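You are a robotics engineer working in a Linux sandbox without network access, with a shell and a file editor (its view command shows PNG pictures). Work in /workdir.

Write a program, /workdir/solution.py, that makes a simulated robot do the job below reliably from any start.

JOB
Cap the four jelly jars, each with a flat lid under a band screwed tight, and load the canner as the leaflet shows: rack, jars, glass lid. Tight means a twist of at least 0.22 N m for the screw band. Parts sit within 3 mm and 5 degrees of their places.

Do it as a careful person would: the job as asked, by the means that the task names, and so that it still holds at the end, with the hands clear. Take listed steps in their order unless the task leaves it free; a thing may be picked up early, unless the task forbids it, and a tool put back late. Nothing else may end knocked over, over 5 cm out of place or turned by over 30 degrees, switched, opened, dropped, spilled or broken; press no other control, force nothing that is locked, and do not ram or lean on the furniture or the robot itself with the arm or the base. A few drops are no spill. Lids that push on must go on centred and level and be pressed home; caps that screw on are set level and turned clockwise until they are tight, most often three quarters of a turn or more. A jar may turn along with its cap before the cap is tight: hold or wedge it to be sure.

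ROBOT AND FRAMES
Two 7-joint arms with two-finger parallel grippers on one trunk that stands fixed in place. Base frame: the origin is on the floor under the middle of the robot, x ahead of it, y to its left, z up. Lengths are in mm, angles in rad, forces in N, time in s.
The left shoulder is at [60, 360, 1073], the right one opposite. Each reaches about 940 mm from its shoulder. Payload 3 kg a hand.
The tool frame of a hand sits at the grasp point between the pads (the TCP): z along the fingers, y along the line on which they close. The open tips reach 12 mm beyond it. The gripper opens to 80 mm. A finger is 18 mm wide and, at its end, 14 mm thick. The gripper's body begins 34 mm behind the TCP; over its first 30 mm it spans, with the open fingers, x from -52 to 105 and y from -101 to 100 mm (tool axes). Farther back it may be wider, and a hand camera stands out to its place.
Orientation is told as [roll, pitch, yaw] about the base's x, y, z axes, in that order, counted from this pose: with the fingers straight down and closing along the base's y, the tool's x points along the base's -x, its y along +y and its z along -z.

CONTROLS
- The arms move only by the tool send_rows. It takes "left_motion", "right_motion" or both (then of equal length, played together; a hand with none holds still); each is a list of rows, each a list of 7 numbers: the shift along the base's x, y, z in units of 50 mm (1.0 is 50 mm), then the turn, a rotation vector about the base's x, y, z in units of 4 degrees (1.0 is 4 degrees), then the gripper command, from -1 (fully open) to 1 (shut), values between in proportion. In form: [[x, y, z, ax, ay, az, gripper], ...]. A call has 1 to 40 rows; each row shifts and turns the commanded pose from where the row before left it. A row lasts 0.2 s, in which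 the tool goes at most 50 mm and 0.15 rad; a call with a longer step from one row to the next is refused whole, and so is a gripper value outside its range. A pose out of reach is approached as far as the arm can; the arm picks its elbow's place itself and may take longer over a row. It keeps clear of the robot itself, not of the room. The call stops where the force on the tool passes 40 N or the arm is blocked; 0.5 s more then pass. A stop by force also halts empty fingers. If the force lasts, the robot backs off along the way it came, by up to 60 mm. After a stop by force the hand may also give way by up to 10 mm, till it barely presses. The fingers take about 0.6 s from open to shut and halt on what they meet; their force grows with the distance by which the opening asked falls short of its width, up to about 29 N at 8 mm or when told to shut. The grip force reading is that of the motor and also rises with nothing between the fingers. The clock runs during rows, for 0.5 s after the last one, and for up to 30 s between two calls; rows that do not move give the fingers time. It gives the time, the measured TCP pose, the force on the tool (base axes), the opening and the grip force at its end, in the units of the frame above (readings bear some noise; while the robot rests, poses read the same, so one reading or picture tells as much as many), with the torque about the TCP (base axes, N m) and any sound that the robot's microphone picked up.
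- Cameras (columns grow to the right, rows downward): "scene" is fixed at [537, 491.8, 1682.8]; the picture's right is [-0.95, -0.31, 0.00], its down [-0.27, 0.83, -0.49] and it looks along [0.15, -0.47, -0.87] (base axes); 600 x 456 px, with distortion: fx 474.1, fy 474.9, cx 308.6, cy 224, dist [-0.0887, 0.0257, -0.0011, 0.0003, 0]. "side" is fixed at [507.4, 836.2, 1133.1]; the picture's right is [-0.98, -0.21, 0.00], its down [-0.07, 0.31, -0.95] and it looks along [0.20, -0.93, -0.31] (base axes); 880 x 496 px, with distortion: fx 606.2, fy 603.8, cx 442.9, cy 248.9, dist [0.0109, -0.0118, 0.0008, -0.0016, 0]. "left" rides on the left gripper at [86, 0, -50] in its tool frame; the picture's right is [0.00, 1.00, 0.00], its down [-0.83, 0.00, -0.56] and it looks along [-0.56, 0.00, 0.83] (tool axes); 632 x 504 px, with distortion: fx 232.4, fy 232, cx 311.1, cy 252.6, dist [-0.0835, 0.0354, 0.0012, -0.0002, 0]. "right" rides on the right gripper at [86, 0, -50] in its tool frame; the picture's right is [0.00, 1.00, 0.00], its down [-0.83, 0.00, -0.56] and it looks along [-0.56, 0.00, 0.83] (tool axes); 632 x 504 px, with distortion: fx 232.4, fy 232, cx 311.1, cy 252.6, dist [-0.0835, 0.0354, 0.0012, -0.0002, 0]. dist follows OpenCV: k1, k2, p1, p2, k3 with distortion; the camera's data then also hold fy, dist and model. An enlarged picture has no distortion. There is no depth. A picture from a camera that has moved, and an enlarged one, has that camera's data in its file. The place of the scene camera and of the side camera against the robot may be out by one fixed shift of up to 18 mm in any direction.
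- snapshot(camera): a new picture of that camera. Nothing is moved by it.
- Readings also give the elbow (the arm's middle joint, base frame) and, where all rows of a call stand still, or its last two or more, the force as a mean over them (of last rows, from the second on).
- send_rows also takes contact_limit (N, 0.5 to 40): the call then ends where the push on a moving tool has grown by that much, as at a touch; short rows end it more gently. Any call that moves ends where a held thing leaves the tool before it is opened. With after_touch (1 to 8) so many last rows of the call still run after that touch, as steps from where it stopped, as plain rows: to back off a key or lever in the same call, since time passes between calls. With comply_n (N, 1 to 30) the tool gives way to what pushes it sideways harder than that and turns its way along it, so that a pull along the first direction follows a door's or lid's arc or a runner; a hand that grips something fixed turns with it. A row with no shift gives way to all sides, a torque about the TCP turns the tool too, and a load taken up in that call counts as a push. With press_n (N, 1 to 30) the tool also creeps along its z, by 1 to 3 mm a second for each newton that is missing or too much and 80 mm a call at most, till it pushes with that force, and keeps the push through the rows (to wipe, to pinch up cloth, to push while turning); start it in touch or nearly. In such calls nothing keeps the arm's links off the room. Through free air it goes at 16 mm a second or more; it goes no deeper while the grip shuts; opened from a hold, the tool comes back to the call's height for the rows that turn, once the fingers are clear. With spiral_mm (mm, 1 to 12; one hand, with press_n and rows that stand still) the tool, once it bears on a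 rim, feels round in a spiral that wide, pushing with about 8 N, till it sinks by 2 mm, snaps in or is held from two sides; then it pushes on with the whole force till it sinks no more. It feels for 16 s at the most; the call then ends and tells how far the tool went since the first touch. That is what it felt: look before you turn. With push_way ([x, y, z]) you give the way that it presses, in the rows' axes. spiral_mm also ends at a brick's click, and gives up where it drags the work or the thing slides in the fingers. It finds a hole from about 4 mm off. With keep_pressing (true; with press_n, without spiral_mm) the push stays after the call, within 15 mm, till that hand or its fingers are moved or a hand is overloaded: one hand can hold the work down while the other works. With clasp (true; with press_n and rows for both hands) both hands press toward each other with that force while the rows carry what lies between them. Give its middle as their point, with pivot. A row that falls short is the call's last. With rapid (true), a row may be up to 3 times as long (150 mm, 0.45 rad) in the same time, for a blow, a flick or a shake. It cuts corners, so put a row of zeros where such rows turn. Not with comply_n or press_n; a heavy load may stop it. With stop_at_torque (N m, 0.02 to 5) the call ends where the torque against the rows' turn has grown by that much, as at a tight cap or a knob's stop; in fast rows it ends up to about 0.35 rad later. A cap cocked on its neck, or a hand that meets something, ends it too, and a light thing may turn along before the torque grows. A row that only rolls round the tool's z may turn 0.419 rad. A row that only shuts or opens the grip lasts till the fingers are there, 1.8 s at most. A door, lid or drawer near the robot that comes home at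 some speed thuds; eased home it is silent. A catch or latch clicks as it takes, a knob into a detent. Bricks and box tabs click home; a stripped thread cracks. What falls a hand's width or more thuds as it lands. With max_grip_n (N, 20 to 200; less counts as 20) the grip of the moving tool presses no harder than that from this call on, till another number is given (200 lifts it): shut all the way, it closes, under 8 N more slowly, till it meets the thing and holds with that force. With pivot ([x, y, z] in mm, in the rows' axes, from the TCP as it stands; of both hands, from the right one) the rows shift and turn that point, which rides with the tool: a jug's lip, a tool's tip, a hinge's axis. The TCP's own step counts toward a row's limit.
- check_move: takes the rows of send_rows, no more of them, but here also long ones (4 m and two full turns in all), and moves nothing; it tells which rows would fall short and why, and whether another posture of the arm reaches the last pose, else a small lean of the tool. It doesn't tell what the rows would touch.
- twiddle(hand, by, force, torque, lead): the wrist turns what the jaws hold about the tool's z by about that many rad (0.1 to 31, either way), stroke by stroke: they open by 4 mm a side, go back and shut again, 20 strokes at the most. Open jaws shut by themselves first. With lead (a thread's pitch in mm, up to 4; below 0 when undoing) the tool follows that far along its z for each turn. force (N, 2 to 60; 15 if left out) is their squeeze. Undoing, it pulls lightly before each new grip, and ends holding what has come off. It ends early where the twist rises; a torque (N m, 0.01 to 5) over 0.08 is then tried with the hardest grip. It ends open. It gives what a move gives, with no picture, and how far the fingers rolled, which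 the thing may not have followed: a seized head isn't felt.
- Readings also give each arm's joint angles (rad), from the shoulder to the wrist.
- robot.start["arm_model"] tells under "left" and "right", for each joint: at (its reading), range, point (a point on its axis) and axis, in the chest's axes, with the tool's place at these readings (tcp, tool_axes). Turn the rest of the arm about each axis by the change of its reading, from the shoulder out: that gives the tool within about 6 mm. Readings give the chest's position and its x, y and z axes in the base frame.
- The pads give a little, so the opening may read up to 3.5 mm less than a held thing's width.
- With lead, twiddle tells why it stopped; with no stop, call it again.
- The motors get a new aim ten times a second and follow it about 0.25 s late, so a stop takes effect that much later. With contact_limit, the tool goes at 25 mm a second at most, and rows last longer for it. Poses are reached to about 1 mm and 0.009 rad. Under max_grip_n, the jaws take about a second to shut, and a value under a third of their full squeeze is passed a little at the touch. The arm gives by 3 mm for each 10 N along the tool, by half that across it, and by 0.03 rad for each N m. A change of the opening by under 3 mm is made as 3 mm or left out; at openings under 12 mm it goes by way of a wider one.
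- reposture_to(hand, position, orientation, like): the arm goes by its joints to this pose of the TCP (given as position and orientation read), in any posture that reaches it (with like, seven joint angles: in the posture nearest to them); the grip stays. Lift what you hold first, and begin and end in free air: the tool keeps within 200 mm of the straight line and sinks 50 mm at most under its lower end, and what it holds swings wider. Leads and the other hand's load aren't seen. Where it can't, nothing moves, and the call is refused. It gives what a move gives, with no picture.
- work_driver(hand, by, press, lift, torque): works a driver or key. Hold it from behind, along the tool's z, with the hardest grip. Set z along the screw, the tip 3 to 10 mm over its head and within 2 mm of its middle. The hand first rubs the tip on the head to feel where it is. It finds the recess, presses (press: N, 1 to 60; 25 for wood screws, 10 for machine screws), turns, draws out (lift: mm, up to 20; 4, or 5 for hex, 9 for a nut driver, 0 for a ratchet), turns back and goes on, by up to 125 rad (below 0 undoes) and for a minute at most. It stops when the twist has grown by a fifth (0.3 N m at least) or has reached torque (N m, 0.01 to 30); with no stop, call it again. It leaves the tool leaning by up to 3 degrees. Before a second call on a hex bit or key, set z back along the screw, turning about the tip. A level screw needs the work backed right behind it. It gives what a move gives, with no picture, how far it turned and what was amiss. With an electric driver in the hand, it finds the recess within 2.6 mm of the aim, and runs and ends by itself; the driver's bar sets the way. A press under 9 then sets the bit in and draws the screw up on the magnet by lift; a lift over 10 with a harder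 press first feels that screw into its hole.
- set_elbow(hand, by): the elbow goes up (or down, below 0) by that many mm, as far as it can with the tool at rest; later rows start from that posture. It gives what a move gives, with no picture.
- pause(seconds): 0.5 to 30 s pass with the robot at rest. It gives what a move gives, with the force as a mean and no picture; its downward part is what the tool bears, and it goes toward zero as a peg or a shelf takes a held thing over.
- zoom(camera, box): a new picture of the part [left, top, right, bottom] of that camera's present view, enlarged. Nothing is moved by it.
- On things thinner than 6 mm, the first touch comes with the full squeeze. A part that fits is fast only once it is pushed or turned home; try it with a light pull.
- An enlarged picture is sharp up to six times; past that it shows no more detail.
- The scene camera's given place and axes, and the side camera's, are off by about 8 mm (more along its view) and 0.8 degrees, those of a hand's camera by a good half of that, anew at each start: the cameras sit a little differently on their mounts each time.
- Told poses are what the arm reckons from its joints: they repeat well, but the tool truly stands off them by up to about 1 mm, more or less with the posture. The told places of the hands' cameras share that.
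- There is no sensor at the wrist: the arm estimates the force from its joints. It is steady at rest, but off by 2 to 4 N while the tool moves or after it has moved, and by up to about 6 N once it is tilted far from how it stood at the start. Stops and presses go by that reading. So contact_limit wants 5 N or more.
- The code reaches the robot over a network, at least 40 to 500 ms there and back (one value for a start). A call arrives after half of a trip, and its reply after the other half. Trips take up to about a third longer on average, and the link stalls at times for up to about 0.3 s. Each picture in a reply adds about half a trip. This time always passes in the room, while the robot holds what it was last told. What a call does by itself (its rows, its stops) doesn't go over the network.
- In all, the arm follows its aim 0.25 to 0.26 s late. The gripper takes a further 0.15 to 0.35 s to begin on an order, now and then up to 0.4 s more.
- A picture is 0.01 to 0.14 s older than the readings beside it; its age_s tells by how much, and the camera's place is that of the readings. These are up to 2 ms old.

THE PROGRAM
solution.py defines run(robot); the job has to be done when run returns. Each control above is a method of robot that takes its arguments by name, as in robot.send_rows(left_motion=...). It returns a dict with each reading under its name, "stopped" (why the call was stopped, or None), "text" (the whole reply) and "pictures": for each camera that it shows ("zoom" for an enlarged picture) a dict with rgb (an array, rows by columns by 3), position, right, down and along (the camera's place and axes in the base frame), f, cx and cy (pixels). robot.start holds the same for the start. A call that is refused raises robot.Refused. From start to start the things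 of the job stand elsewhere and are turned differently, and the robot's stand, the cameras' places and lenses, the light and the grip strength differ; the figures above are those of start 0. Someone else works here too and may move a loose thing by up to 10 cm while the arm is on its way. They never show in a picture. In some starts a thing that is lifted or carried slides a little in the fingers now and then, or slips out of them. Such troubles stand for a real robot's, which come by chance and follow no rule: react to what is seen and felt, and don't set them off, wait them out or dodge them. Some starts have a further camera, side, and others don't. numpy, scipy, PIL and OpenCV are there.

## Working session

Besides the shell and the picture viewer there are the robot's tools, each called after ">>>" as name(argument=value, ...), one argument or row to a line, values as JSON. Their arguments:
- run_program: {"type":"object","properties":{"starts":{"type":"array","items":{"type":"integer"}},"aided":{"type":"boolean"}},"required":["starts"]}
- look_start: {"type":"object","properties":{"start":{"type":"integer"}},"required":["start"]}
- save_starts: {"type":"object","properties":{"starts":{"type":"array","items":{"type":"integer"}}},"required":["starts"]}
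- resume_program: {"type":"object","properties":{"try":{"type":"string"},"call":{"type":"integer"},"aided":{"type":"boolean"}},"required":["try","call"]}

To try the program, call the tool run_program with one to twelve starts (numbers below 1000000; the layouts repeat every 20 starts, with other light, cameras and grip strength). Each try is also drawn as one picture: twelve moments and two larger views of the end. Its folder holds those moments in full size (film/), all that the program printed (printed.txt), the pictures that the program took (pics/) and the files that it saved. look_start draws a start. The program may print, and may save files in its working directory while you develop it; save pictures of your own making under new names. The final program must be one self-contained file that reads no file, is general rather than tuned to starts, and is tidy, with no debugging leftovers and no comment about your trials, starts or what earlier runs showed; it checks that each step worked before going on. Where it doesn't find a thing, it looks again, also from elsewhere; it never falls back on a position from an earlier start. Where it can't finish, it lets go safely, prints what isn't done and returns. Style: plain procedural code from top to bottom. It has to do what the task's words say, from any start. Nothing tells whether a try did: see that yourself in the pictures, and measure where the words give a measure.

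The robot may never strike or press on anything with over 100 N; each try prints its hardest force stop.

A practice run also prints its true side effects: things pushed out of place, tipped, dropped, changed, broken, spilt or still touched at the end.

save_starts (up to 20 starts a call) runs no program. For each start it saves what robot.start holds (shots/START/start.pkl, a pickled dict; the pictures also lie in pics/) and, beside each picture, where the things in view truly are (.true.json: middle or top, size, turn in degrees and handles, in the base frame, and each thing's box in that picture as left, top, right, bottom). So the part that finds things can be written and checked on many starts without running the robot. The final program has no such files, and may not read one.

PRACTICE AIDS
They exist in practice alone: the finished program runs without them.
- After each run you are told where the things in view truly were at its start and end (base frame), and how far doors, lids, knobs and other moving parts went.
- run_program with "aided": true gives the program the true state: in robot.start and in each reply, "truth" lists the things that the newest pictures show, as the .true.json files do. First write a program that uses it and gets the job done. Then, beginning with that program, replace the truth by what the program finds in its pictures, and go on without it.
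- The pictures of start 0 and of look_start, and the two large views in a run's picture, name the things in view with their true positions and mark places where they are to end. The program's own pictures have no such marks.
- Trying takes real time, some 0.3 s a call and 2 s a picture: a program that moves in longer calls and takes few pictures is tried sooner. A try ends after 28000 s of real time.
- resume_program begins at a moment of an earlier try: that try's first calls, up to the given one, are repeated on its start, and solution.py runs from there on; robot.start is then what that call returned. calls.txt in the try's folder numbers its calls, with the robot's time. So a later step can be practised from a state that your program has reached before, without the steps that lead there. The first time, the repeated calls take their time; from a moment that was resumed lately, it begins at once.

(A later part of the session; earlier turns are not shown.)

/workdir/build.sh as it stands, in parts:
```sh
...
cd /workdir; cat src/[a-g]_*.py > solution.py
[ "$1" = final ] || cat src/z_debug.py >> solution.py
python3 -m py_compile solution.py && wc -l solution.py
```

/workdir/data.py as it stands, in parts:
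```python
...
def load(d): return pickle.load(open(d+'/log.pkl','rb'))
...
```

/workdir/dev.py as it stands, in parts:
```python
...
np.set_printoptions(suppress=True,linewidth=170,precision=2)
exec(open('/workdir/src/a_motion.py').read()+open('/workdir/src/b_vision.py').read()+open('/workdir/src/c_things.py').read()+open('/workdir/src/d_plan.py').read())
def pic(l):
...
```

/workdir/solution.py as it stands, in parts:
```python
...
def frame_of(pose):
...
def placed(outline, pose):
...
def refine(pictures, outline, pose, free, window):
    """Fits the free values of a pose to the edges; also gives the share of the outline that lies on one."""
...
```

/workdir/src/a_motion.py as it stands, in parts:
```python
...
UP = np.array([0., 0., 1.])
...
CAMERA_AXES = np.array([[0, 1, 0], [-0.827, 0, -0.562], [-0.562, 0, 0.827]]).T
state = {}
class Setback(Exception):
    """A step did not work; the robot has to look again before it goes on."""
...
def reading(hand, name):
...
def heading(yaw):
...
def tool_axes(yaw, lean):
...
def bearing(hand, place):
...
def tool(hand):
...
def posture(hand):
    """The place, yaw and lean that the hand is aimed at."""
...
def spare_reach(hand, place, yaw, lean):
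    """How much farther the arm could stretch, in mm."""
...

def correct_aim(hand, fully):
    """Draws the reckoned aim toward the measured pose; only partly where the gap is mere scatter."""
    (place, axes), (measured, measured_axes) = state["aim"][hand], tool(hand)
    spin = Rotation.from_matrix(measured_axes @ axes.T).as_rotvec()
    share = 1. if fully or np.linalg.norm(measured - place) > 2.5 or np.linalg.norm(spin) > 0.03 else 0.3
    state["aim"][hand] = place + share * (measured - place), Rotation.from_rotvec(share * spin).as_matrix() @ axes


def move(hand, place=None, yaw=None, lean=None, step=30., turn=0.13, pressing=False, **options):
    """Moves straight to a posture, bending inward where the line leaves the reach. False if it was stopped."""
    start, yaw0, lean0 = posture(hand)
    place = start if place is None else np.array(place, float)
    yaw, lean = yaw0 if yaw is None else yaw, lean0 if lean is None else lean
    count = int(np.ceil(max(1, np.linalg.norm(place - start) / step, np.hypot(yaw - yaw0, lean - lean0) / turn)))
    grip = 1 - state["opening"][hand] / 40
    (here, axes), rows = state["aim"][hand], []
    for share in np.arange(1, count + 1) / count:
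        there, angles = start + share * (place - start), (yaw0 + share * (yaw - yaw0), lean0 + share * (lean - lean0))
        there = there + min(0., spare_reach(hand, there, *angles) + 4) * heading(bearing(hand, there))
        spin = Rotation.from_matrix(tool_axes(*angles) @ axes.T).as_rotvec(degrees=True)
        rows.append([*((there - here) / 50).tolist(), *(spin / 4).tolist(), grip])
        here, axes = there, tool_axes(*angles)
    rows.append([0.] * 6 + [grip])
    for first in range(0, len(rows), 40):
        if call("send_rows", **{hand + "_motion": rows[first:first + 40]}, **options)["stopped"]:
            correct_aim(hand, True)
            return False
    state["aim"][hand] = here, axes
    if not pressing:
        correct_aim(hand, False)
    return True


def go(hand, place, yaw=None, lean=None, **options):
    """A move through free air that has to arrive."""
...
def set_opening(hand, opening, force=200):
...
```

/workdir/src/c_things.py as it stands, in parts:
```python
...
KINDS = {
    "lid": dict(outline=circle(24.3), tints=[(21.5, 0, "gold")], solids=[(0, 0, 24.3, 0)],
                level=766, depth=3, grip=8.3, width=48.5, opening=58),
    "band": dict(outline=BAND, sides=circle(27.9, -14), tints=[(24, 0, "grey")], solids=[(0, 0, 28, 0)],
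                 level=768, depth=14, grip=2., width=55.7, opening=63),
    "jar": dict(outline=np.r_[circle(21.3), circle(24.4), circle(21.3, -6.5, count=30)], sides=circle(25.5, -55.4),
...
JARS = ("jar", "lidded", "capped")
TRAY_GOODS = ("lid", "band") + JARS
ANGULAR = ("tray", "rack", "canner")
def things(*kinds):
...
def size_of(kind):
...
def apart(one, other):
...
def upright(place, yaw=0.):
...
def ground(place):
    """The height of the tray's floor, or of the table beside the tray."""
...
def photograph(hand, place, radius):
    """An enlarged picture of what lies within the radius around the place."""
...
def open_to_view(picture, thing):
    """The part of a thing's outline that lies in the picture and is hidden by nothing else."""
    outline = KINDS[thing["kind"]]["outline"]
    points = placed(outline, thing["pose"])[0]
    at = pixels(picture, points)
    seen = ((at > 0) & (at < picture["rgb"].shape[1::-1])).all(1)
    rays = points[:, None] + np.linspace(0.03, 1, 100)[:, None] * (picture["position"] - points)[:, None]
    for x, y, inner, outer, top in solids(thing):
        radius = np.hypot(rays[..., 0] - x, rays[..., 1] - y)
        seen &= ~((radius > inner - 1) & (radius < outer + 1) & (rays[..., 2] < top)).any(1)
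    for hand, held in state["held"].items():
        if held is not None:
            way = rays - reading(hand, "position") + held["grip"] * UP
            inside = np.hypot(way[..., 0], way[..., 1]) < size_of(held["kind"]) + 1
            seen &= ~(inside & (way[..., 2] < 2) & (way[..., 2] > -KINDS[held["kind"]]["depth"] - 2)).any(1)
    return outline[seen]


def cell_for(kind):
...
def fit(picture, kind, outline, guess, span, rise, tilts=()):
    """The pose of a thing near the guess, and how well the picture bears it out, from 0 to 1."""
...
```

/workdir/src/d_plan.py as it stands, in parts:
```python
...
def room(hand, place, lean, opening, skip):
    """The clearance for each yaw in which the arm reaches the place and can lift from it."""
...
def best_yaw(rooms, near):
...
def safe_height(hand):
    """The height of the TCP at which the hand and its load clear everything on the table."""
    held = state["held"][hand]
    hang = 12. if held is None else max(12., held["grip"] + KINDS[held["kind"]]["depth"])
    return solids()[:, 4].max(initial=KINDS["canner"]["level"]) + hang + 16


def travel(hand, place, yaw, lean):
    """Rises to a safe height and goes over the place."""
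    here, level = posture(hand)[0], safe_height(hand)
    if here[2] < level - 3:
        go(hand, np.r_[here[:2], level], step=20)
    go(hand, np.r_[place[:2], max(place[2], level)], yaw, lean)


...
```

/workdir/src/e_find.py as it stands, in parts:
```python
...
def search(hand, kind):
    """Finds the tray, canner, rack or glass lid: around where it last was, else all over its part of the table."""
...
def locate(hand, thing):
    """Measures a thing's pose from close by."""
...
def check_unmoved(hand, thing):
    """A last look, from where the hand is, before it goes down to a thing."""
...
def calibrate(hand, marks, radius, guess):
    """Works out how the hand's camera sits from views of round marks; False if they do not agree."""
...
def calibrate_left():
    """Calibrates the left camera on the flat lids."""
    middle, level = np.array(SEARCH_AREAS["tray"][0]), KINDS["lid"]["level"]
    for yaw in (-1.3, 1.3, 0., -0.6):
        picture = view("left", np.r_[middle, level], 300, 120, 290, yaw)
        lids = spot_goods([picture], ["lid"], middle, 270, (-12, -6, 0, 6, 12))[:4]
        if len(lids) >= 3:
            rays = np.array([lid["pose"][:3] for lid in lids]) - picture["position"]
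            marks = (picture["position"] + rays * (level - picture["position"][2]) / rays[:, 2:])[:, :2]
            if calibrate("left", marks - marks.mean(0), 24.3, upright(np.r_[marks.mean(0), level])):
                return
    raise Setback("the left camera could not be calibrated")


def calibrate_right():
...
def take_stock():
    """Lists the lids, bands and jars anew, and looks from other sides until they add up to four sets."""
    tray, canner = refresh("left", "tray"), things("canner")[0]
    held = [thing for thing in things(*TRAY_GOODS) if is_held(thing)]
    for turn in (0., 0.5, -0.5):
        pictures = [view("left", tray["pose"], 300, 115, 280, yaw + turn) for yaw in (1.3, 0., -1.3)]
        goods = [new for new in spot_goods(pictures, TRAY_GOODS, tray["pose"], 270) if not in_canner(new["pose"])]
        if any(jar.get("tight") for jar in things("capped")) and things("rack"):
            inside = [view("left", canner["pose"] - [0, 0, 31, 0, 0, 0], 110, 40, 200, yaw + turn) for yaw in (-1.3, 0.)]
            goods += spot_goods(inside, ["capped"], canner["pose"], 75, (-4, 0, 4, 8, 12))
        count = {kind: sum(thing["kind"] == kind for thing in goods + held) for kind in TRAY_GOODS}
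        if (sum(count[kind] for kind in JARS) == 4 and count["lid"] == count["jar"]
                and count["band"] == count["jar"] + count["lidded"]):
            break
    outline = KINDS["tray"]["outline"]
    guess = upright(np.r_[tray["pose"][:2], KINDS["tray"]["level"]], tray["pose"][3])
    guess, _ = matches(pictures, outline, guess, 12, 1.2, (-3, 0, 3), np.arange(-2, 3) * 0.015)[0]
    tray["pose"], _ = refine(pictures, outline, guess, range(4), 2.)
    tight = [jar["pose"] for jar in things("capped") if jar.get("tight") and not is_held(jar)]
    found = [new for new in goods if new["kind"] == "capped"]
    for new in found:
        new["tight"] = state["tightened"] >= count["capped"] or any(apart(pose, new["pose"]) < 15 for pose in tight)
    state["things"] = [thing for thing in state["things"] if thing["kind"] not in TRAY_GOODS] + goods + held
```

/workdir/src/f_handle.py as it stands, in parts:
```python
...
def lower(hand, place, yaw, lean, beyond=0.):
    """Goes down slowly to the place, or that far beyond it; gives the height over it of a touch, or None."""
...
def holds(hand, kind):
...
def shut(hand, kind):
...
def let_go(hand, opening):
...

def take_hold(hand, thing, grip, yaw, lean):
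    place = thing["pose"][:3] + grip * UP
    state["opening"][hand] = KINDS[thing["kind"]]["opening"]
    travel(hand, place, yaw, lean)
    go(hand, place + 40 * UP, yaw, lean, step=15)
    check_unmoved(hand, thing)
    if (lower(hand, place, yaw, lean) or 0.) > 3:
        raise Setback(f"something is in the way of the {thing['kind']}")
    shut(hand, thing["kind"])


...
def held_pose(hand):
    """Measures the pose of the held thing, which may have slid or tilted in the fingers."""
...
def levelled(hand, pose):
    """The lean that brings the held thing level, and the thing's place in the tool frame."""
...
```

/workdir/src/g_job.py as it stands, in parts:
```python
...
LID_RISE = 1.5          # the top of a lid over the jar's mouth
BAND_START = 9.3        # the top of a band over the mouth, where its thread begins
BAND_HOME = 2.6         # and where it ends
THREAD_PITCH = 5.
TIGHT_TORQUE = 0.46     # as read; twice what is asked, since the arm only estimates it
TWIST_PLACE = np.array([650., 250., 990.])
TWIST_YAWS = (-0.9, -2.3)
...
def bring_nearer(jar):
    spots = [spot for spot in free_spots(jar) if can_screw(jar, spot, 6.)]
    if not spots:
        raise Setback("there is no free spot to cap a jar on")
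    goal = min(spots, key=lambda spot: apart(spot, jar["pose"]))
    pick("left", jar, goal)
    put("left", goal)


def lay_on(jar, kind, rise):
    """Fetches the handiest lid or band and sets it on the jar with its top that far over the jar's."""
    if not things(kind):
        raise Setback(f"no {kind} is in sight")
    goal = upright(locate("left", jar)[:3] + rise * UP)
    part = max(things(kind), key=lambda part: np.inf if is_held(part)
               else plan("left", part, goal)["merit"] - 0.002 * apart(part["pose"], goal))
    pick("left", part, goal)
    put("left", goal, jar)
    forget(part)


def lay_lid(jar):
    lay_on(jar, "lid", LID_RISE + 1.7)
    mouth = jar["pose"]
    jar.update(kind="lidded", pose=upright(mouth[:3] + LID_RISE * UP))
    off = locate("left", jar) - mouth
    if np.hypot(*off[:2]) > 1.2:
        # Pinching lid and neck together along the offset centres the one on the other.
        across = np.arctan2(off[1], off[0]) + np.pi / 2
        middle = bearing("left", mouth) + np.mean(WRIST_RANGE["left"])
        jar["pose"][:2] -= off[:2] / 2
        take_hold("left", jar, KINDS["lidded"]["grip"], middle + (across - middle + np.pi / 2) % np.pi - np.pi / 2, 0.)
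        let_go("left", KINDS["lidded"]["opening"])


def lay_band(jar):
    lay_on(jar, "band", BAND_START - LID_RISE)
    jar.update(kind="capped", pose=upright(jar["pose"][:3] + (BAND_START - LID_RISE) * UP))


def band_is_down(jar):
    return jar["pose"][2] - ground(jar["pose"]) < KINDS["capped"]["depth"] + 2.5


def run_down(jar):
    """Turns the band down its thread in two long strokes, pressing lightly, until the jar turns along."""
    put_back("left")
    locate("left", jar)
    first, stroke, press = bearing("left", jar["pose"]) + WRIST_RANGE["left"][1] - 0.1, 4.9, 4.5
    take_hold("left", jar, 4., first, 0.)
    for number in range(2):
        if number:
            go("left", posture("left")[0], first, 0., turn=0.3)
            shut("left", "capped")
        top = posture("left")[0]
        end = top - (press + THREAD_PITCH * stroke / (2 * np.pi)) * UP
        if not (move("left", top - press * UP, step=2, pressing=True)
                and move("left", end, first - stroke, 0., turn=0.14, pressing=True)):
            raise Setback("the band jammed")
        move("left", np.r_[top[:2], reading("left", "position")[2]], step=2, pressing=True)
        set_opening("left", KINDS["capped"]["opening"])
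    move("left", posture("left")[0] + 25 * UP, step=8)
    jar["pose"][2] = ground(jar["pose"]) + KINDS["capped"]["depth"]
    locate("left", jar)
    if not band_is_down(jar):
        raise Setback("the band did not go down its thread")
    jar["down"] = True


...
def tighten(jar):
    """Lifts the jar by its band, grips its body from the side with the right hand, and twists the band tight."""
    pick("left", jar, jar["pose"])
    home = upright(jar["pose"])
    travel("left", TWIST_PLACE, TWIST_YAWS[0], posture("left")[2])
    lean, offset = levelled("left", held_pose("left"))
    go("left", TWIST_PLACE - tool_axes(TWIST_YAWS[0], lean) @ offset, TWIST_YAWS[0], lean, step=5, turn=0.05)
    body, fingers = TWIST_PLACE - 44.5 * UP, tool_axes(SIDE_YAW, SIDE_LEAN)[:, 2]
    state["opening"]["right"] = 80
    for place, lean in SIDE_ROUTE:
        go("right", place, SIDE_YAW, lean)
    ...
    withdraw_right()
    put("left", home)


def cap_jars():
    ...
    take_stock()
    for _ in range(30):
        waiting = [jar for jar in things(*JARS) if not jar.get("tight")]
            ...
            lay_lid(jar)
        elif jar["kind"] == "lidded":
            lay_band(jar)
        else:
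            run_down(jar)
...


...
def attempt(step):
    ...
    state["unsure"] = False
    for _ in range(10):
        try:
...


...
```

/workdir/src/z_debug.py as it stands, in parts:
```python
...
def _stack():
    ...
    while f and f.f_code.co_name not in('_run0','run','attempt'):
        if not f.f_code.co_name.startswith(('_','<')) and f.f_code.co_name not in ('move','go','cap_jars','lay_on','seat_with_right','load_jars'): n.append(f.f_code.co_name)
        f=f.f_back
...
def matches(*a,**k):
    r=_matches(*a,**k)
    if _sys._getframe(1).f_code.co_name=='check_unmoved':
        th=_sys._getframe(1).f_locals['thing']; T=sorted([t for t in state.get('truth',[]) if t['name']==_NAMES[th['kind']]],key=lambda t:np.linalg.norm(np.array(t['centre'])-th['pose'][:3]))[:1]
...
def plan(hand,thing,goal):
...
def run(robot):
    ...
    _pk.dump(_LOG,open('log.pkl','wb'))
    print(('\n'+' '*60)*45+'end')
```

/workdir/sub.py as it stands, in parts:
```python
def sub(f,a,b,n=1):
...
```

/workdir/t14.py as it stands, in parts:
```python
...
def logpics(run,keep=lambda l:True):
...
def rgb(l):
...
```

```bash
cd /workdir && cat > t21.py <<'EOF'
from dev import *
import sys
for run in sorted(glob.glob('runs/%s_*'%sys.argv[1])):
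    print(run)
    for l in load(run):
        if 'pose' not in l or l['kind']!='capped' or not l['truth']: continue
        w=l['where']
        if not(w.startswith('run_down/locate') or w.startswith('tighten') and 'held' in w): continue
        b=l['truth'][0]; near=lambda n:min([t for t in l['all'] if t['name']==n],key=lambda t:np.linalg.norm(np.array(t['centre'])-b['centre']))
        j=near('grape jelly jar'); d=near('flat jar lid')
        print('  %s b%d j%d rel %d dz%d'%(w[:11],b['yaw'],j['yaw'],(b['yaw']-j['yaw']+180)%360-180,b['centre'][2]-j['centre'][2]),end='\n' if 'put' in w else '')
EOF
python3 t21.py 021; python3 -c "
from dev import *
l=[l for l in load('runs/021_start3') if 'pose' in l and l['kind']=='capped'][3]
print(l['truth'])"
```

```text
runs/021_start0
  run_down/lo b-90 j-91 rel 1 dz32  run_down/lo b70 j163 rel -93 dz26  tighten/hel b-143 j-51 rel -92 dz26  tighten/put b-144 j-50 rel -94 dz26
  run_down/lo b-109 j-93 rel -16 dz32  run_down/lo b50 j160 rel -110 dz26  tighten/hel b-156 j-46 rel -110 dz25  tighten/put b-160 j-49 rel -111 dz26
  run_down/lo b-91 j-92 rel 1 dz32  run_down/lo b67 j159 rel -92 dz26  tighten/hel b-150 j-58 rel -92 dz26  tighten/put b-152 j-58 rel -94 dz26
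  run_down/lo b-92 j-93 rel 1 dz32  run_down/lo b67 j158 rel -91 dz26  tighten/hel b-163 j-71 rel -92 dz25  tighten/put b-167 j-73 rel -94 dz26
runs/021_start3
  run_down/lo b-84 j-84 rel 0 dz32  run_down/lo b77 j170 rel -93 dz26  tighten/hel b-137 j-44 rel -93 dz26  tighten/put b-137 j-43 rel -94 dz26
  run_down/lo b-85 j-85 rel 0 dz32  run_down/lo b75 j167 rel -92 dz26  tighten/hel b-122 j-30 rel -92 dz26  tighten/put b-124 j-31 rel -93 dz25
  run_down/lo b-81 j-85 rel 4 dz32  run_down/lo b78 j167 rel -89 dz26  tighten/hel b-163 j-74 rel -89 dz25  tighten/put b-165 j-74 rel -91 dz26
  run_down/lo b-85 j-83 rel -2 dz32  run_down/lo b76 j170 rel -94 dz26  tighten/hel b-153 j-59 rel -94 dz25  tighten/put b-155 j-59 rel -96 dz26
runs/021_start4
  run_down/lo b-95 j-95 rel 0 dz32  run_down/lo b63 j156 rel -93 dz26  tighten/hel b-150 j-58 rel -92 dz25  tighten/put b-156 j-61 rel -95 dz25
  run_down/lo b-90 j-95 rel 5 dz32  run_down/lo b70 j158 rel -88 dz26  tighten/hel b-144 j-55 rel -89 dz26  tighten/put b-146 j-56 rel -90 dz26
  run_down/lo b-95 j-95 rel 0 dz32  run_down/lo b63 j157 rel -94 dz26  tighten/hel b-154 j-61 rel -93 dz25  tighten/put b-156 j-61 rel -95 dz26
  run_down/lo b-98 j-96 rel -2 dz32  run_down/lo b63 j158 rel -95 dz26  tighten/hel b-167 j-72 rel -95 dz26  tighten/put b-169 j-73 rel -96 dz25
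runs/021_start5
  run_down/lo b-108 j-90 rel -18 dz32  run_down/lo b51 j162 rel -111 dz26  tighten/hel b-159 j-48 rel -111 dz25  tighten/put b-164 j-51 rel -113 dz26
  run_down/lo b-91 j-91 rel 0 dz32  run_down/lo b67 j160 rel -93 dz26  tighten/hel b153 j-114 rel -93 dz25  tighten/put b148 j-117 rel -95 dz26
  run_down/lo b-91 j-91 rel 0 dz32  run_down/lo b68 j161 rel -93 dz26  tighten/hel b-170 j-77 rel -93 dz26  tighten/put b-172 j-78 rel -94 dz26
  run_down/lo b-90 j-89 rel -1 dz32  run_down/lo b69 j163 rel -94 dz26  tighten/hel b-161 j-67 rel -94 dz26  tighten/put b-164 j-68 rel -96 dz26
runs/021_start6
  run_down/lo b-89 j-90 rel 1 dz32  run_down/lo b69 j161 rel -92 dz26  tighten/hel b-140 j-48 rel -92 dz26  tighten/put b-141 j-47 rel -94 dz25
  run_down/lo b-89 j-90 rel 1 dz32  run_down/lo b70 j162 rel -92 dz26  tighten/hel b-128 j-36 rel -92 dz25  tighten/put b-129 j-35 rel -94 dz26
  run_down/lo b-90 j-89 rel -1 dz32  run_down/lo b69 j163 rel -94 dz26  tighten/hel b179 j-87 rel -94 dz26  tighten/put b177 j-86 rel -97 dz26
  run_down/lo b-89 j-89 rel 0 dz32  run_down/lo b71 j165 rel -94 dz26  tighten/hel b-158 j-64 rel -94 dz26  tighten/put b-160 j-64 rel -96 dz26
runs/021_start7
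  run_down/lo b-109 j-92 rel -17 dz32  run_down/lo b50 j160 rel -110 dz26  run_down/lo b50 j160 rel -110 dz26  run_down/lo b-149 j-39 rel -110 dz25  tighten/hel b-3 j108 rel -111 dz25  tighten/put b-6 j106 rel -112 dz26
  run_down/lo b-88 j-90 rel 2 dz32  run_down/lo b73 j164 rel -91 dz26  tighten/hel b147 j-122 rel -91 dz26  tighten/put b143 j-124 rel -93 dz26
  run_down/lo b144 j-123 rel -93 dz25  run_down/lo b144 j-123 rel -93 dz25  run_down/lo b-90 j-83 rel -7 dz33  run_down/lo b159 j-38 rel -163 dz31  run_down/lo b159 j-38 rel -163 dz31  run_down/lo b159 j-38 rel -163 dz31  run_down/lo b159 j-38 rel -163 dz31[{'name': 'screw band', 'centre': [649.0, 250.0, 983.0], 'size': [56.0, 56.0, 14.0], 'yaw': -137.0, 'tilt': 0, 'foot_top_z': [975.0, 990.0]}]
```

```bash
cd /workdir && cat > t22.py <<'EOF'
import re,glob,numpy as np,sys
np.set_printoptions(suppress=True,precision=2)
num=lambda s:np.array([float(x) for x in re.findall(r'-?\d+\.?\d*',s)])
for key in ('take_hold','put'):
  S=[]
  for run in sorted(glob.glob('runs/%s_*'%sys.argv[1])):
    L=[l for l in open(run+'/printed.txt').read().split('\n') if l.startswith('   . ')]
    for i in range(3,len(L)):
        if all(key+'/lower' in l for l in L[i-2:i+1]) and key+'/lower' not in L[i-3] and all(' e[' in l for l in L[i-3:i+1]):
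            S.append([num(re.search(r' e\[([^\]]*)\]',l)[1])[:2] for l in L[i-3:i+1]])
  S=np.array(S); print(key,S.shape,'mean',S.mean(0).ravel(),'sd',S.std(0).ravel())
  for a in (0,1): print(np.corrcoef(S[:,:,a].T))
EOF
python3 t22.py 021
```

```text
take_hold (139, 4, 2) mean [ 0.01 -0.02  0.04  0.02  0.06  0.03  0.08  0.01] sd [0.44 0.4  0.39 0.41 0.37 0.35 0.3  0.31]
[[1.   0.71 0.55 0.33]
 [0.71 1.   0.57 0.4 ]
 [0.55 0.57 1.   0.44]
 [0.33 0.4  0.44 1.  ]]
[[1.   0.6  0.4  0.35]
 [0.6  1.   0.48 0.33]
 [0.4  0.48 1.   0.41]
 [0.35 0.33 0.41 1.  ]]
put (120, 4, 2) mean [ 0.01 -0.02  0.13  0.02  0.14  0.06  0.56 -0.08] sd [0.33 0.38 0.43 0.39 0.35 0.38 0.44 0.47]
[[1.   0.12 0.22 0.17]
 [0.12 1.   0.56 0.33]
 [0.22 0.56 1.   0.5 ]
 [0.17 0.33 0.5  1.  ]]
[[1.   0.34 0.21 0.22]
 [0.34 1.   0.62 0.32]
 [0.21 0.62 1.   0.57]
 [0.22 0.32 0.57 1.  ]]
```

```bash
cd /workdir && cat > t23.py <<'EOF'
from dev import *
import sys
OFF=dict(canner=0,rack=-82,tray=-2.5,glass=-34)
for run in sorted(glob.glob('runs/%s_*'%sys.argv[1])):
    R={}
    for l in load(run):
        if 'pose' not in l or not l['truth'] or l['support']<0.7: continue
        t=l['truth'][0]; w=l['where'].split('/')[-1]
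        if np.hypot(*(l['pose'][:2]-t['centre'][:2]))>4 or t['tilt']>1 or 'calib' in l['where']: continue
        h='R' if l['where'].startswith('place') else 'L'
        R.setdefault((h,l['kind'],w[:4]),[]).append((l['pic']['position'][2]-l['pose'][2],l['pose'][2]-t['foot_top_z'][1]-OFF.get(l['kind'],0)))
    print(run)
    for h in 'LR': print('  ',h,*['%s.%s %d:%+.1f'%(k[1],k[2],*np.median(v,0)) for k,v in sorted(R.items(),key=lambda kv:np.median(kv[1],0)[0]) if k[0]==h],sep=' | ')
EOF
python3 t23.py 021
```

```text
runs/021_start0
   | L | capped.held 47:+0.1 | band.held 48:+0.4 | lid.held 55:-0.3 | jar.loca 114:-1.0 | capped.loca 117:-0.6 | lidded.loca 118:-0.3 | band.loca 158:-0.6 | lid.loca 160:-0.8 | canner.loca 207:-0.5 | canner.sear 229:-1.5 | rack.loca 277:+0.8 | tray.sear 318:-0.7
   | R | glass.loca 194:-0.8 | canner.loca 195:-1.5 | canner.sear 216:-1.6 | rack.loca 264:-0.9 | glass.sear 307:-1.1 | rack.sear 315:-2.3
runs/021_start3
   | L | capped.held 40:+0.3 | band.held 41:+0.9 | lid.held 48:-0.4 | jar.loca 109:-0.0 | lidded.loca 110:+0.3 | capped.loca 110:-0.0 | band.loca 150:+0.2 | lid.loca 151:+0.2 | canner.loca 200:+0.2 | canner.sear 220:-0.9 | rack.loca 270:+1.2 | tray.sear 309:-0.1
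   | R | glass.loca 208:-0.6 | canner.loca 209:-1.2 | canner.sear 230:-1.5 | rack.loca 278:-0.7 | glass.sear 321:-1.1 | rack.sear 330:-3.0
runs/021_start4
   | L | capped.held 42:+2.1 | band.held 43:+2.5 | lid.held 49:+1.6 | jar.loca 111:+1.8 | lidded.loca 112:+2.1 | capped.loca 112:+1.9 | band.loca 151:+2.0 | lid.loca 154:+1.5 | canner.loca 202:+1.7 | canner.sear 220:+1.3 | rack.loca 272:+2.7 | tray.sear 309:+1.8
   | R | canner.loca 211:-0.9 | glass.loca 212:-0.7 | canner.sear 235:-2.0 | rack.loca 282:-1.0 | glass.sear 324:-1.0 | rack.sear 334:-2.8
runs/021_start5
   | L | capped.held 47:+0.3 | band.held 47:+0.2 | lid.held 54:-0.3 | jar.loca 116:-0.4 | capped.loca 116:-0.0 | lidded.loca 116:+0.1 | band.loca 157:-0.3 | lid.loca 159:-0.9 | canner.loca 206:+0.3 | canner.sear 228:-1.6 | rack.loca 276:+0.9 | tray.sear 319:-3.0
   | R | canner.loca 200:-1.2 | glass.loca 201:-0.4 | canner.sear 223:-1.9 | rack.loca 270:-0.6 | glass.sear 313:-1.3 | rack.sear 321:-2.2
runs/021_start6
   | L | capped.held 47:+0.6 | band.held 48:+0.7 | lid.held 55:-0.2 | jar.loca 113:-0.1 | capped.loca 117:-0.1 | lidded.loca 117:+0.4 | band.loca 157:+0.2 | lid.loca 159:-0.1 | canner.loca 207:-0.0 | canner.sear 228:-1.0 | rack.loca 278:+1.3 | tray.sear 321:-3.4
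   | R | glass.loca 208:+0.2 | canner.loca 208:-0.5 | canner.sear 229:-0.9 | rack.loca 277:-0.3 | glass.sear 320:-0.3 | rack.sear 328:-1.6
runs/021_start7
   | L | capped.held 49:+0.1 | band.held 49:+0.1 | lid.held 57:-0.9 | jar.loca 118:-0.8 | capped.loca 119:-0.9 | lidded.loca 119:-0.3 | band.loca 160:-0.8 | lid.loca 163:-1.1 | canner.sear 231:-2.0 | tray.sear 322:-3.6
   | R
```

```bash
cd /workdir && for s in 0 3 4 5 6 7; do echo $s $(grep -h "lay_lid/put/let_go/set" runs/021_start$s/printed.txt | sed -E 's/.* l \[ *[-0-9.]+ +[-0-9.]+ +([0-9.]+).*/\1/') "|" $(grep -h "lay_lid/pick/take_hold/shut" runs/021_start$s/printed.txt | sed -E 's/.* l \[ *[-0-9.]+ +[-0-9.]+ +([0-9.]+).* w([0-9.]+).*/\1:\2/'); done; grep -h PLAN runs/021_start*/printed.txt | awk '$7<3.0 || $11!="0.00"' | sort | cut -d' ' -f2,3,7,9,11 | tr '\n' ';'
```

```text
0 825.3 825.6 825.5 823.1 | 773.5:47.3 773.7:47.1 774.1:47.1 773.:46.7 773.9:47.3
3 826.5 826.4 826.5 826.9 | 774.7:47.3 774.7:47.3 773.7:46.9 774.4:46.9
4 825.9 825.8 825.9 826.9 | 776.:47.4 775.2:47.4 774.8:47.1 775.8:46.7
5 825.7 825.7 825.7 825.9 | 773.6:47.3 773.3:47.1 773.4:47.1 774.2:46.8
6 823.2 826.1 826.4 827. | 774.5:47.3 773.8:47.3 773.8:47.3 774.:46.9
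7 826. 825.7 825.8 | 773.:47.2 772.9:47.6 773.1:46.8
left band 1.00 2.00 0.10;left band 1.00 2.00 0.17;left band 0.29 2.00 0.14;left band 1.00 2.00 0.07;left band 1.03 2.00 0.07;left band 2.04 2.00 0.00;left band 2.15 2.00 0.00;left band 2.24 2.00 0.00;left band 2.51 2.00 0.00;left band 2.71 2.00 0.00;left capped 4.00 2.50 -0.07;left capped 4.00 2.50 -0.03;left capped 4.00 2.50 -0.03;left jar 4.00 1.00 -0.21;left jar 4.00 1.00 -0.17;left jar 4.00 1.00 -0.17;left jar 4.00 1.00 -0.17;left jar 4.00 1.00 -0.14;left jar 4.00 1.00 -0.14;left lid 4.00 8.30 0.14;left lid 4.00 8.30 0.14;left lid 4.00 8.30 0.10;left lid 4.00 8.30 0.10;left lid 4.00 8.30 0.07;left lid 4.00 8.30 0.07;
```

```bash
cd /workdir && cp -r src src_v2 && cat > /tmp/e2.py <<'EOF'
from sub import sub
import re
sub('a_motion.py','''def correct_aim(''','''def drawn_in(hand, place, yaw, lean):
    """The place, or the nearest one toward the shoulder that the arm reaches."""
    return place + min(0., spare_reach(hand, place, yaw, lean) + 4) * heading(bearing(hand, place))


def correct_aim(''')
sub('a_motion.py','''        there, angles = start + share * (place - start), (yaw0 + share * (yaw - yaw0), lean0 + share * (lean - lean0))
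        there = there + min(0., spare_reach(hand, there, *angles) + 4) * heading(bearing(hand, there))
''','''        angles = yaw0 + share * (yaw - yaw0), lean0 + share * (lean - lean0)
        there = drawn_in(hand, start + share * (place - start), *angles)
''')
sub('a_motion.py','> 0.03 else 0.3','> 0.03 else 0.45')
sub('c_things.py','''            way = rays - reading(hand, "position") + held["grip"] * UP''','''            way = rays - reading(hand, "position") - tool(hand)[1] @ held["offset"]''')
sub('d_plan.py','held["grip"] + KINDS','held["offset"][2] + KINDS')
sub('d_plan.py','''    here, level = posture(hand)[0], safe_height(hand)
    if here[2] < level - 3:
        go(hand, np.r_[here[:2], level], step=20)
    go(hand, np.r_[place[:2], max(place[2], level)], yaw, lean)
''','''    (here, *angles), level = posture(hand), safe_height(hand)
    if here[2] < level - 3:
        go(hand, drawn_in(hand, np.r_[here[:2], level], *angles), step=20)
    go(hand, drawn_in(hand, np.r_[place[:2], max(place[2], level)], yaw, lean), yaw, lean)
''')
sub('e_find.py','''            if calibrate("left", marks - marks.mean(0), 24.3, upright(np.r_[marks.mean(0), level])):
                return
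''','''            if calibrate("left", marks - marks.mean(0), 24.3, upright(np.r_[marks.mean(0), level])):
                lid = dict(kind="lid", pose=upright(np.r_[min(marks, key=lambda mark: mark[0]), level]))
                state["mount"]["left"][:3] += np.clip(locate("left", lid)[2] - level, -3, 3) * CAMERA_AXES[2]
                return
''')
sub('e_find.py','''    """Calibrates the left camera on the flat lids."""''','''    """Calibrates the left camera on the flat lids, and its height on the nearest of them."""''')
sub('e_find.py','''    guess, _ = matches(pictures, outline, guess, 12, 1.2, (-3, 0, 3), np.arange(-2, 3) * 0.015)[0]
    tray["pose"], _ = refine(pictures, outline, guess, range(4), 2.)
''','''    guess, _ = matches(pictures, outline, guess, 15, 1.2, turns=np.arange(-2, 3) * 0.015)[0]
    tray["pose"], _ = refine(pictures, outline, guess, (0, 1, 3), 2.)
''')
s=open('/workdir/src/f_handle.py').read()
a=s.index('def take_hold'); 
s=s[:a]+'''def hover_over(hand, place, yaw, lean, height):
    """Goes over the place and down to that height, slowly, in case something unseen is in the way."""
    travel(hand, place, yaw, lean)
    if posture(hand)[0][2] > place[2] + height + 5:
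        go(hand, place + height * UP, yaw, lean, step=10, contact_limit=10)


def take_hold(hand, thing, grip, yaw, lean):
    place = thing["pose"][:3] + grip * UP
    state["opening"][hand] = KINDS[thing["kind"]]["opening"]
    hover_over(hand, place, yaw, lean, 40)
    check_unmoved(hand, thing)
    if (lower(hand, place, yaw, lean) or 0.) > 3:
        raise Setback(f"something is in the way of the {thing['kind']}")
    shut(hand, thing["kind"])


def note_grasp(hand, pose):
    """Notes how the thing at this pose sits in the hand, and the lean that holds it level."""
    (here, axes), (_, yaw, lean) = tool(hand), posture(hand)
    state["held"][hand].update(offset=(pose[:3] - here) @ axes * [1, 0, 1], twist=pose[3] - yaw,
                               lean=lean + frame_of(pose)[:, 2] @ heading(yaw))


def pick(hand, thing, goal):
    """Lifts a thing in a grip that also suits its goal."""
    if state["held"][hand] is thing:
        return
    put_back(hand)
    locate(hand, thing)
    way = plan(hand, thing, goal)
    if way["gap"] < 0:
        raise Setback(f"there is no room to grip the {thing['kind']}")
    take_hold(hand, thing, way["grip"], way["yaw"], way["lean"])
    state["held"][hand], thing["setbacks"] = thing, 0
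    note_grasp(hand, thing["pose"])
    if not move(hand, posture(hand)[0] + 15 * UP, step=5) or not holds(hand, thing["kind"]):
        raise Setback(f"the {thing['kind']} did not come along")


def has_slid(hand):
    """Looks at the held thing; if it has slid or tilted in the fingers, notes how it sits now."""
    thing = state["held"][hand]
    name, kind = thing["kind"], KINDS[thing["kind"]]
    (here, axes), yaw = tool(hand), posture(hand)[1]
    guess = upright(here + axes @ thing["offset"], yaw + thing["twist"])
    picture = photograph(hand, guess, size_of(name) + (30 if name in JARS else 14))
    sides = kind.get("sides", kind["outline"][:0])
    outline = np.r_[kind["outline"], sides[placed(sides, guess)[1] @ heading(yaw) < -0.6]]
    tilts = [angle * heading(yaw + np.pi / 2)[:2] for angle in (-0.3, -0.2, -0.1, 0.1, 0.2, 0.3)]
    pose, score = fit(picture, name, outline, guess, 12, 9, tilts)
    unslid = matches([picture], outline, guess, 1.2, cell_for(name), (-1.5, 0, 1.5))[0][1]
    if not holds(hand, name) or max(score, unslid) < 0.4:
        raise Setback(f"the {name} is not in the {hand} hand as it should be")
    if score > unslid + 0.1:
        note_grasp(hand, pose)
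    return score > unslid + 0.1


def room_at(hand, goal):
    thing = state["held"][hand]
    return room(hand, goal[:3] + thing["offset"][2] * UP, thing["lean"], KINDS[thing["kind"]]["width"] + 5, thing)


def put(hand, goal, base=None, hover=35., leeway=4.):
    """Sets the held thing down at the goal, on or in the base, and lets go once it bears there."""
    thing = state["held"][hand]
    name, kind = thing["kind"], KINDS[thing["kind"]]
    for look in range(4):
        rooms, lean = room_at(hand, goal), thing["lean"]
        if rooms.max() < -0.5:
            raise Setback(f"there is no room to set the {name} down")
        yaw = goal[3] - thing["twist"] if name in ANGULAR else best_yaw(rooms, posture(hand)[1])
        place = goal[:3] - tool_axes(yaw, lean) @ thing["offset"]
        hover_over(hand, place, yaw, lean, hover)
        if look == 3 or not has_slid(hand):
            break
    if base is not None:
        check_unmoved(hand, base)
    touch = lower(hand, place, yaw, lean, beyond=7)
    if touch is None or touch > leeway or not holds(hand, name):
        raise Setback(f"the {name} did not come to rest at its place")
    thing["pose"] = goal.copy()
    let_go(hand, kind["width"] + 5 if name == "capped" else kind["opening"])


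def is_free(spot, thing):
    return all(apart(spot, other["pose"]) > 74 for other in things(*TRAY_GOODS) if other is not thing)


def free_spots(thing):
    """Poses on the tray's two outer rows that have room for the thing, the nearest first."""
    spots = np.array([(x, y, KINDS[thing["kind"]]["depth"] - 6.5, 0, 0) for x in range(-120, 121, 10) for y in (-83, 83)])
    spots = [upright(spot) for spot in placed(spots, things("tray")[0]["pose"])[0] if is_free(spot, thing)]
    return sorted(spots, key=lambda spot: apart(spot, thing["pose"]))


def put_back(hand):
    """Empties the hand: its load goes back where it came from, or to a free spot nearby."""
    thing = state["held"][hand]
    if thing is None:
        return
    home = upright(thing["pose"], thing["pose"][3])
    goals = [home]
    if thing["kind"] in TRAY_GOODS:
        goals = [spot for spot in goals + free_spots(thing) if is_free(spot, thing) and room_at(hand, spot).max() > 0] or goals
    for goal in goals[:1] + [spot for spot in goals if apart(spot, goals[0]) > 60][:1]:
        try:
            return put(hand, goal)
        except Setback:
            if not holds(hand, thing["kind"]):
                raise
    travel(hand, home, *posture(hand)[1:])
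    here, yaw, lean = posture(hand)
    lower(hand, np.r_[here[:2], ground(here)], yaw, lean)
    let_go(hand, KINDS[thing["kind"]]["opening"])
    raise Setback(f"the {thing['kind']} was set down by touch alone")
'''
open('/workdir/src/f_handle.py','w').write(s)
sub('g_job.py','''    goal = min(spots, key=lambda spot: apart(spot, jar["pose"]))
    pick("left", jar, goal)
    put("left", goal)
''','''    pick("left", jar, spots[0])
    put("left", spots[0])
''')
sub('g_job.py','def lay_on(jar, kind, rise):','def lay_on(jar, kind, rise, leeway):')
sub('g_job.py','    put("left", goal, jar)\n','    put("left", goal, jar, leeway=leeway)\n')
s=open('/workdir/src/g_job.py').read()
a=s.index('def lay_lid'); b=s.index('def band_is_down')
s=s[:a]+'''def lay_lid(jar):
    lay_on(jar, "lid", LID_RISE, 6.5)
    jar.update(kind="lidded", pose=upright(jar["pose"][:3] + LID_RISE * UP))


def centre_lid(jar):
    """Pinches lid and neck together from two sides, which centres the one on the other."""
    kind = KINDS["lidded"]
    put_back("left")
    locate("left", jar)
    take_hold("left", jar, kind["grip"], PINCH_YAW, 0.)
    set_opening("left", kind["opening"])
    go("left", posture("left")[0], PINCH_YAW - np.pi / 2, 0.)
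    shut("left", "lidded")
    if reading("left", "width") > kind["width"] + 1:
        raise Setback("the lid lies askew")
    let_go("left", kind["opening"])
    jar["centred"] = True


def lay_band(jar):
    lay_on(jar, "band", BAND_START - LID_RISE, 1.8)
    jar.update(kind="capped", pose=upright(jar["pose"][:3] + (BAND_START - LID_RISE) * UP))


'''+s[b:]
open('/workdir/src/g_job.py','w').write(s)
sub('g_job.py','''BAND_HOME = 2.6         # and where it ends
THREAD_PITCH = 5.
''','''THREAD_PITCH = 5.
PINCH_YAW = 0.3
''')
sub('g_job.py','''    travel("left", TWIST_PLACE, TWIST_YAWS[0], posture("left")[2])
    lean, offset = levelled("left", held_pose("left"))
    go("left", TWIST_PLACE - tool_axes(TWIST_YAWS[0], lean) @ offset, TWIST_YAWS[0], lean, step=5, turn=0.05)
''','''    for look in range(4):
        travel("left", TWIST_PLACE - tool_axes(TWIST_YAWS[0], jar["lean"]) @ jar["offset"], TWIST_YAWS[0], jar["lean"])
        if look == 3 or not has_slid("left"):
            break
''')
sub('g_job.py','''    home = upright(jar["pose"])
''','')
sub('g_job.py','''    put("left", home)
''','''    put_back("left")
''')
sub('g_job.py','''        elif jar["kind"] == "lidded":
            lay_band(jar)
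''','''        elif jar["kind"] == "lidded" and not jar.get("centred"):
            centre_lid(jar)
        elif jar["kind"] == "lidded":
            lay_band(jar)
''')
sub('g_job.py','for _ in range(30):','for _ in range(40):')
sub('g_job.py','for _ in range(10):','for _ in range(12):')
sub('z_debug.py','''    if _sys._getframe(1).f_code.co_name=='check_unmoved':''','''    if _sys._getframe(1).f_code.co_name=='has_slid':
        f=_sys._getframe(1).f_locals; print(f"HELD unslid {r[0][1]:.2f} fit {f['score']:.2f} d{(r[0][0]-f['guess'])[:3].round(1)}",'SLID' if f['score']>r[0][1]+0.1 else '')
    if _sys._getframe(1).f_code.co_name=='check_unmoved':''')
sub('z_debug.py',"'lay_on','seat_with_right','load_jars')","'lay_on','seat_with_right','load_jars','hover_over')")
sub('z_debug.py',"('\\n'+' '*60)*45+'end'","' '*2600+'end'")
EOF
python3 /tmp/e2.py && ./build.sh && grep -n '"grip"\]\|grasp\|held_pose\|levelled' solution.py | cut -c1-160; cat > t24.py <<'EOF'
from t14 import *
for run in sorted(glob.glob('runs/021_*')):
    R=[]
    for l in logpics(run,lambda l:l['where'].endswith('held_pose')):
        p=rgb(l); t=(l['truth'] or [dict(tilt=-1)])[0]
        g=l['guess'].copy(); g[2]+=0.7
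        u=matches([p],l['outline'],g,1.2,cell_for(l['kind']),(-1.5,0,1.5))[0][1]
        R.append((l['kind'],t['tilt'],l['support']-u,u))
        if l['support']-u>0.06 or t['tilt']>1 or u<0.5: print(run[-6:],l['n'],l['kind'],'t',t['tilt'],'fit %.2f unslid %.2f'%(l['support'],u),(l['pose']-g)[:3].round(1),np.degrees((l['pose']-g)[3:]).round(1))
    print(len(R))
EOF
python3 t24.py
```

```text
1227 solution.py
507:    for cost, lean, grip in sorted((10 * abs(lean) + 0.2 * extra, lean, kind["grip"] + extra) for lean in LEANS for extra in higher):
751:def note_grasp(hand, pose):
767:    take_hold(hand, thing, way["grip"], way["yaw"], way["lean"])
769:    note_grasp(hand, thing["pose"])
789:        note_grasp(hand, pose)
907:    take_hold("left", jar, kind["grip"], PINCH_YAW, 0.)
start0 41 lid t 0 fit 0.85 unslid 0.79 [-0.3  0.6  0.2] [ 0.  -1.1 -1. ]
start0 203 band t 2 fit 0.87 unslid 0.70 [0.3 0.8 1.6] [0.  2.  1.2]
start0 214 band t 4 fit 0.70 unslid 0.49 [0.2 0.7 1.6] [0.  3.  1.9]
start0 287 band t 0 fit 0.72 unslid 0.66 [0.1 1.  1.1] [0.  0.1 0.4]
start0 349 band t 2 fit 0.83 unslid 0.67 [0.2 1.  0.8] [0.  2.  1.3]
start0 588 lid t 4 fit 0.87 unslid 0.51 [0.1 1.2 0.5] [ 0.  -4.8 -1.4]
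start0 599 lid t 8 fit 0.62 unslid 0.49 [0.3 0.2 0.3] [  0.   -1.6 -10.3]
start0 671 band t 0 fit 0.62 unslid 0.55 [-0.3  0.9  0.7] [ 0.   0.  -0.1]
start0 740 capped t 1 fit 0.83 unslid 0.77 [ 1.2 -2.1 -0.5] [ 0.  -0.2 -0.6]
34
start3 109 capped t 0 fit 0.81 unslid 0.71 [ 1.3  0.1 -0.3] [0.  0.3 0.4]
start3 230 capped t 0 fit 0.80 unslid 0.68 [ 1.2 -0.2 -0.6] [0.  0.1 0.6]
23
start4 491 capped t 0 fit 0.87 unslid 0.81 [-0.3  0.7 -0.7] [ 0.  -0.1  0.2]
start4 644 capped t 0 fit 0.78 unslid 0.70 [-0.5  1.3 -0.4] [ 0.  -0.   0.4]
23
24
23
start7 41 lid t 0 fit 0.91 unslid 0.84 [-0.9  0.4  0.6] [ 0.  -1.2 -0.7]
start7 95 band t 4 fit 0.87 unslid 0.63 [-0.5  0.5  1.4] [0.  3.3 1.5]
start7 277 band t 2 fit 0.92 unslid 0.86 [-0.6  0.6  1.9] [0.  1.4 0.9]
start7 288 band t 7 fit 0.74 unslid 0.35 [-0.1  0.6  1.4] [0.  6.4 2.8]
start7 486 lidded t 5 fit 0.60 unslid 0.57 [ 1.3  0.4 -1.8] [0.  0.6 1.6]
start7 508 band t 0 fit 0.68 unslid 0.18 [-1.6 -0.4 -2.9] [ 0.  -0.5  0.1]
start7 681 jar t 3 fit 0.67 unslid 0.47 [1.6 0.  3.2] [ 0.  -1.1  5.4]
17
```

```bash
cd /workdir && python3 -m pyflakes solution.py 2>/dev/null | head
```

```text
(no output)
```

>>> run_program(
  starts=[7,8,9,10,11,12,13,14,15,16,17,18],
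  aided=true,
)

```text
start 7: the program ran to its end; ended at 1207 s after 732 calls; force stops 0; side effects: none; picture: runs/022_start7/film.png
truly, at the start (base frame, mm): enamel canner middle [734.0, 3.0, 800.0], turned -3.0 degrees; jar rack middle [657.0, -250.0, 792.0], turned -92.0 degrees; glass canner lid middle [844.0, -398.0, 771.0], turned -89.0 degrees; grape jelly jar middle [632.0, 174.0, 784.0], turned -90.0 degrees; flat jar lid middle [632.0, 257.0, 765.0], turned -90.0 degrees; grape jelly jar middle [712.0, 174.0, 784.0], turned -90.0 degrees; flat jar lid middle [712.0, 257.0, 765.0], turned -90.0 degrees; grape jelly jar middle [792.0, 174.0, 784.0], turned -90.0 degrees; flat jar lid middle [792.0, 257.0, 765.0], turned -90.0 degrees; grape jelly jar middle [872.0, 175.0, 784.0], turned -90.0 degrees; flat jar lid middle [872.0, 258.0, 765.0], turned -90.0 degrees; screw band middle [631.0, 340.0, 761.0], turned -90.0 degrees; screw band middle [711.0, 340.0, 761.0], turned -90.0 degrees; screw band middle [791.0, 340.0, 761.0], turned -90.0 degrees; screw band middle [871.0, 341.0, 761.0], turned -90.0 degrees; canning tray middle [752.0, 257.0, 756.0], turned -90.0 degrees
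truly, at the end (base frame, mm): enamel canner middle [734.0, 3.0, 800.0], turned -3.0 degrees; jar rack middle [735.0, 3.0, 796.0], turned -93.0 degrees; glass canner lid middle [735.0, 3.0, 864.0], turned -89.0 degrees; grape jelly jar middle [773.0, -39.0, 787.0], turned -53.0 degrees; flat jar lid middle [773.0, -39.0, 817.0], turned -53.0 degrees; grape jelly jar middle [695.0, 44.0, 787.0], turned 145.0 degrees; flat jar lid middle [694.0, 44.0, 817.0], turned 145.0 degrees; grape jelly jar middle [776.0, 39.0, 787.0], turned -91.0 degrees; flat jar lid middle [776.0, 39.0, 817.0], turned -91.0 degrees; grape jelly jar middle [691.0, -36.0, 787.0], turned -79.0 degrees; flat jar lid middle [691.0, -36.0, 817.0], turned -79.0 degrees; screw band middle [776.0, 39.0, 812.0], turned 174.0 degrees; screw band middle [773.0, -39.0, 812.0], turned -149.0 degrees; screw band middle [695.0, 44.0, 812.0], turned 50.0 degrees; screw band middle [691.0, -36.0, 812.0], turned -173.0 degrees; canning tray middle [752.0, 257.0, 756.0], turned -90.0 degrees
                                                                                                                                                                                                                                                                                                                                                                                                                                                                                                                                                                                                                                                                                                                                                                                                                                                                                                                                                                                                                                                                                                                                                                                                                                                                                                                                                                                    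                                                                                                                                                                                                                                                                                                                                                                                                                                                                                                                                                                                                                                                                                                                                                                                                                                                                                                                                                                                                                                                                                                                                                                                                            end

start 8: the program ran to its end; ended at 1274 s after 702 calls; force stops 0; side effects: none; picture: runs/022_start8/film.png
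truly, at the start (base frame, mm): enamel canner middle [763.0, -15.0, 800.0], turned -2.0 degrees; jar rack middle [656.0, -275.0, 792.0], turned -88.0 degrees; glass canner lid middle [840.0, -400.0, 771.0], turned -90.0 degrees; grape jelly jar middle [618.0, 164.0, 784.0], turned -91.0 degrees; flat jar lid middle [619.0, 247.0, 765.0], turned -91.0 degrees; grape jelly jar middle [698.0, 163.0, 784.0], turned -91.0 degrees; flat jar lid middle [699.0, 246.0, 765.0], turned -91.0 degrees; grape jelly jar middle [778.0, 161.0, 784.0], turned -91.0 degrees; flat jar lid middle [779.0, 244.0, 765.0], turned -91.0 degrees; grape jelly jar middle [858.0, 159.0, 784.0], turned -91.0 degrees; flat jar lid middle [859.0, 242.0, 765.0], turned -91.0 degrees; screw band middle [621.0, 330.0, 761.0], turned -91.0 degrees; screw band middle [701.0, 328.0, 761.0], turned -91.0 degrees; screw band middle [781.0, 327.0, 761.0], turned -91.0 degrees; screw band middle [861.0, 325.0, 761.0], turned -91.0 degrees; canning tray middle [739.0, 245.0, 756.0], turned -91.0 degrees
truly, at the end (base frame, mm): enamel canner middle [763.0, -15.0, 800.0], turned -2.0 degrees; jar rack middle [762.0, -14.0, 796.0], turned -91.0 degrees; glass canner lid middle [763.0, -15.0, 864.0], turned -90.0 degrees; grape jelly jar middle [801.0, -53.0, 787.0], turned 160.0 degrees; flat jar lid middle [801.0, -53.0, 817.0], turned 159.0 degrees; grape jelly jar middle [722.0, 27.0, 787.0], turned 15.0 degrees; flat jar lid middle [722.0, 27.0, 817.0], turned 14.0 degrees; grape jelly jar middle [721.0, -53.0, 787.0], turned -111.0 degrees; flat jar lid middle [721.0, -53.0, 817.0], turned -112.0 degrees; grape jelly jar middle [801.0, 26.0, 787.0], turned 73.0 degrees; flat jar lid middle [802.0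, 26.0, 817.0], turned 70.0 degrees; screw band middle [721.0, -53.0, 812.0], turned 154.0 degrees; screw band middle [801.0, -53.0, 812.0], turned 64.0 degrees; screw band middle [722.0, 27.0, 812.0], turned -80.0 degrees; screw band middle [801.0, 26.0, 812.0], turned -22.0 degrees; canning tray middle [740.0, 245.0, 756.0], turned -91.0 degrees
truly, parts that move: spray bottle trigger turns from 0 (shut) to 20 (open) degrees: -0 at the start, -0 to -0 on the way, -0 at the end
                                                                                                                                                                                                                                                                                                                                                                                                                                                                                                                                                                                                                                                                                                                                                                                                                                                                                                                                                                                                                                                                                                                                                                                                                                                                                                                                                                                                                                                                                                                                                                                                                                                                                                                                                                                                                                                                                                                                                                                       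                                                                                                                                                                                                                                                                                                                                                                                                                                                                                                                                                                                                         end

start 9: the program ran to its end; ended at 1240 s after 751 calls; force stops 0; side effects: none; picture: runs/022_start9/film.png
truly, at the start (base frame, mm): enamel canner middle [727.0, -24.0, 800.0], turned 0.0 degrees; jar rack middle [650.0, -252.0, 792.0], turned -86.0 degrees; glass canner lid middle [840.0, -400.0, 771.0], turned -90.0 degrees; grape jelly jar middle [614.0, 180.0, 784.0], turned -92.0 degrees; flat jar lid middle [617.0, 263.0, 765.0], turned -92.0 degrees; grape jelly jar middle [694.0, 177.0, 784.0], turned -92.0 degrees; flat jar lid middle [697.0, 260.0, 765.0], turned -92.0 degrees; grape jelly jar middle [774.0, 174.0, 784.0], turned -92.0 degrees; flat jar lid middle [777.0, 257.0, 765.0], turned -92.0 degrees; grape jelly jar middle [854.0, 171.0, 784.0], turned -92.0 degrees; flat jar lid middle [857.0, 254.0, 765.0], turned -92.0 degrees; screw band middle [620.0, 346.0, 761.0], turned -92.0 degrees; screw band middle [700.0, 343.0, 761.0], turned -92.0 degrees; screw band middle [780.0, 340.0, 761.0], turned -92.0 degrees; screw band middle [860.0, 337.0, 761.0], turned -92.0 degrees; canning tray middle [737.0, 258.0, 756.0], turned -92.0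 degrees
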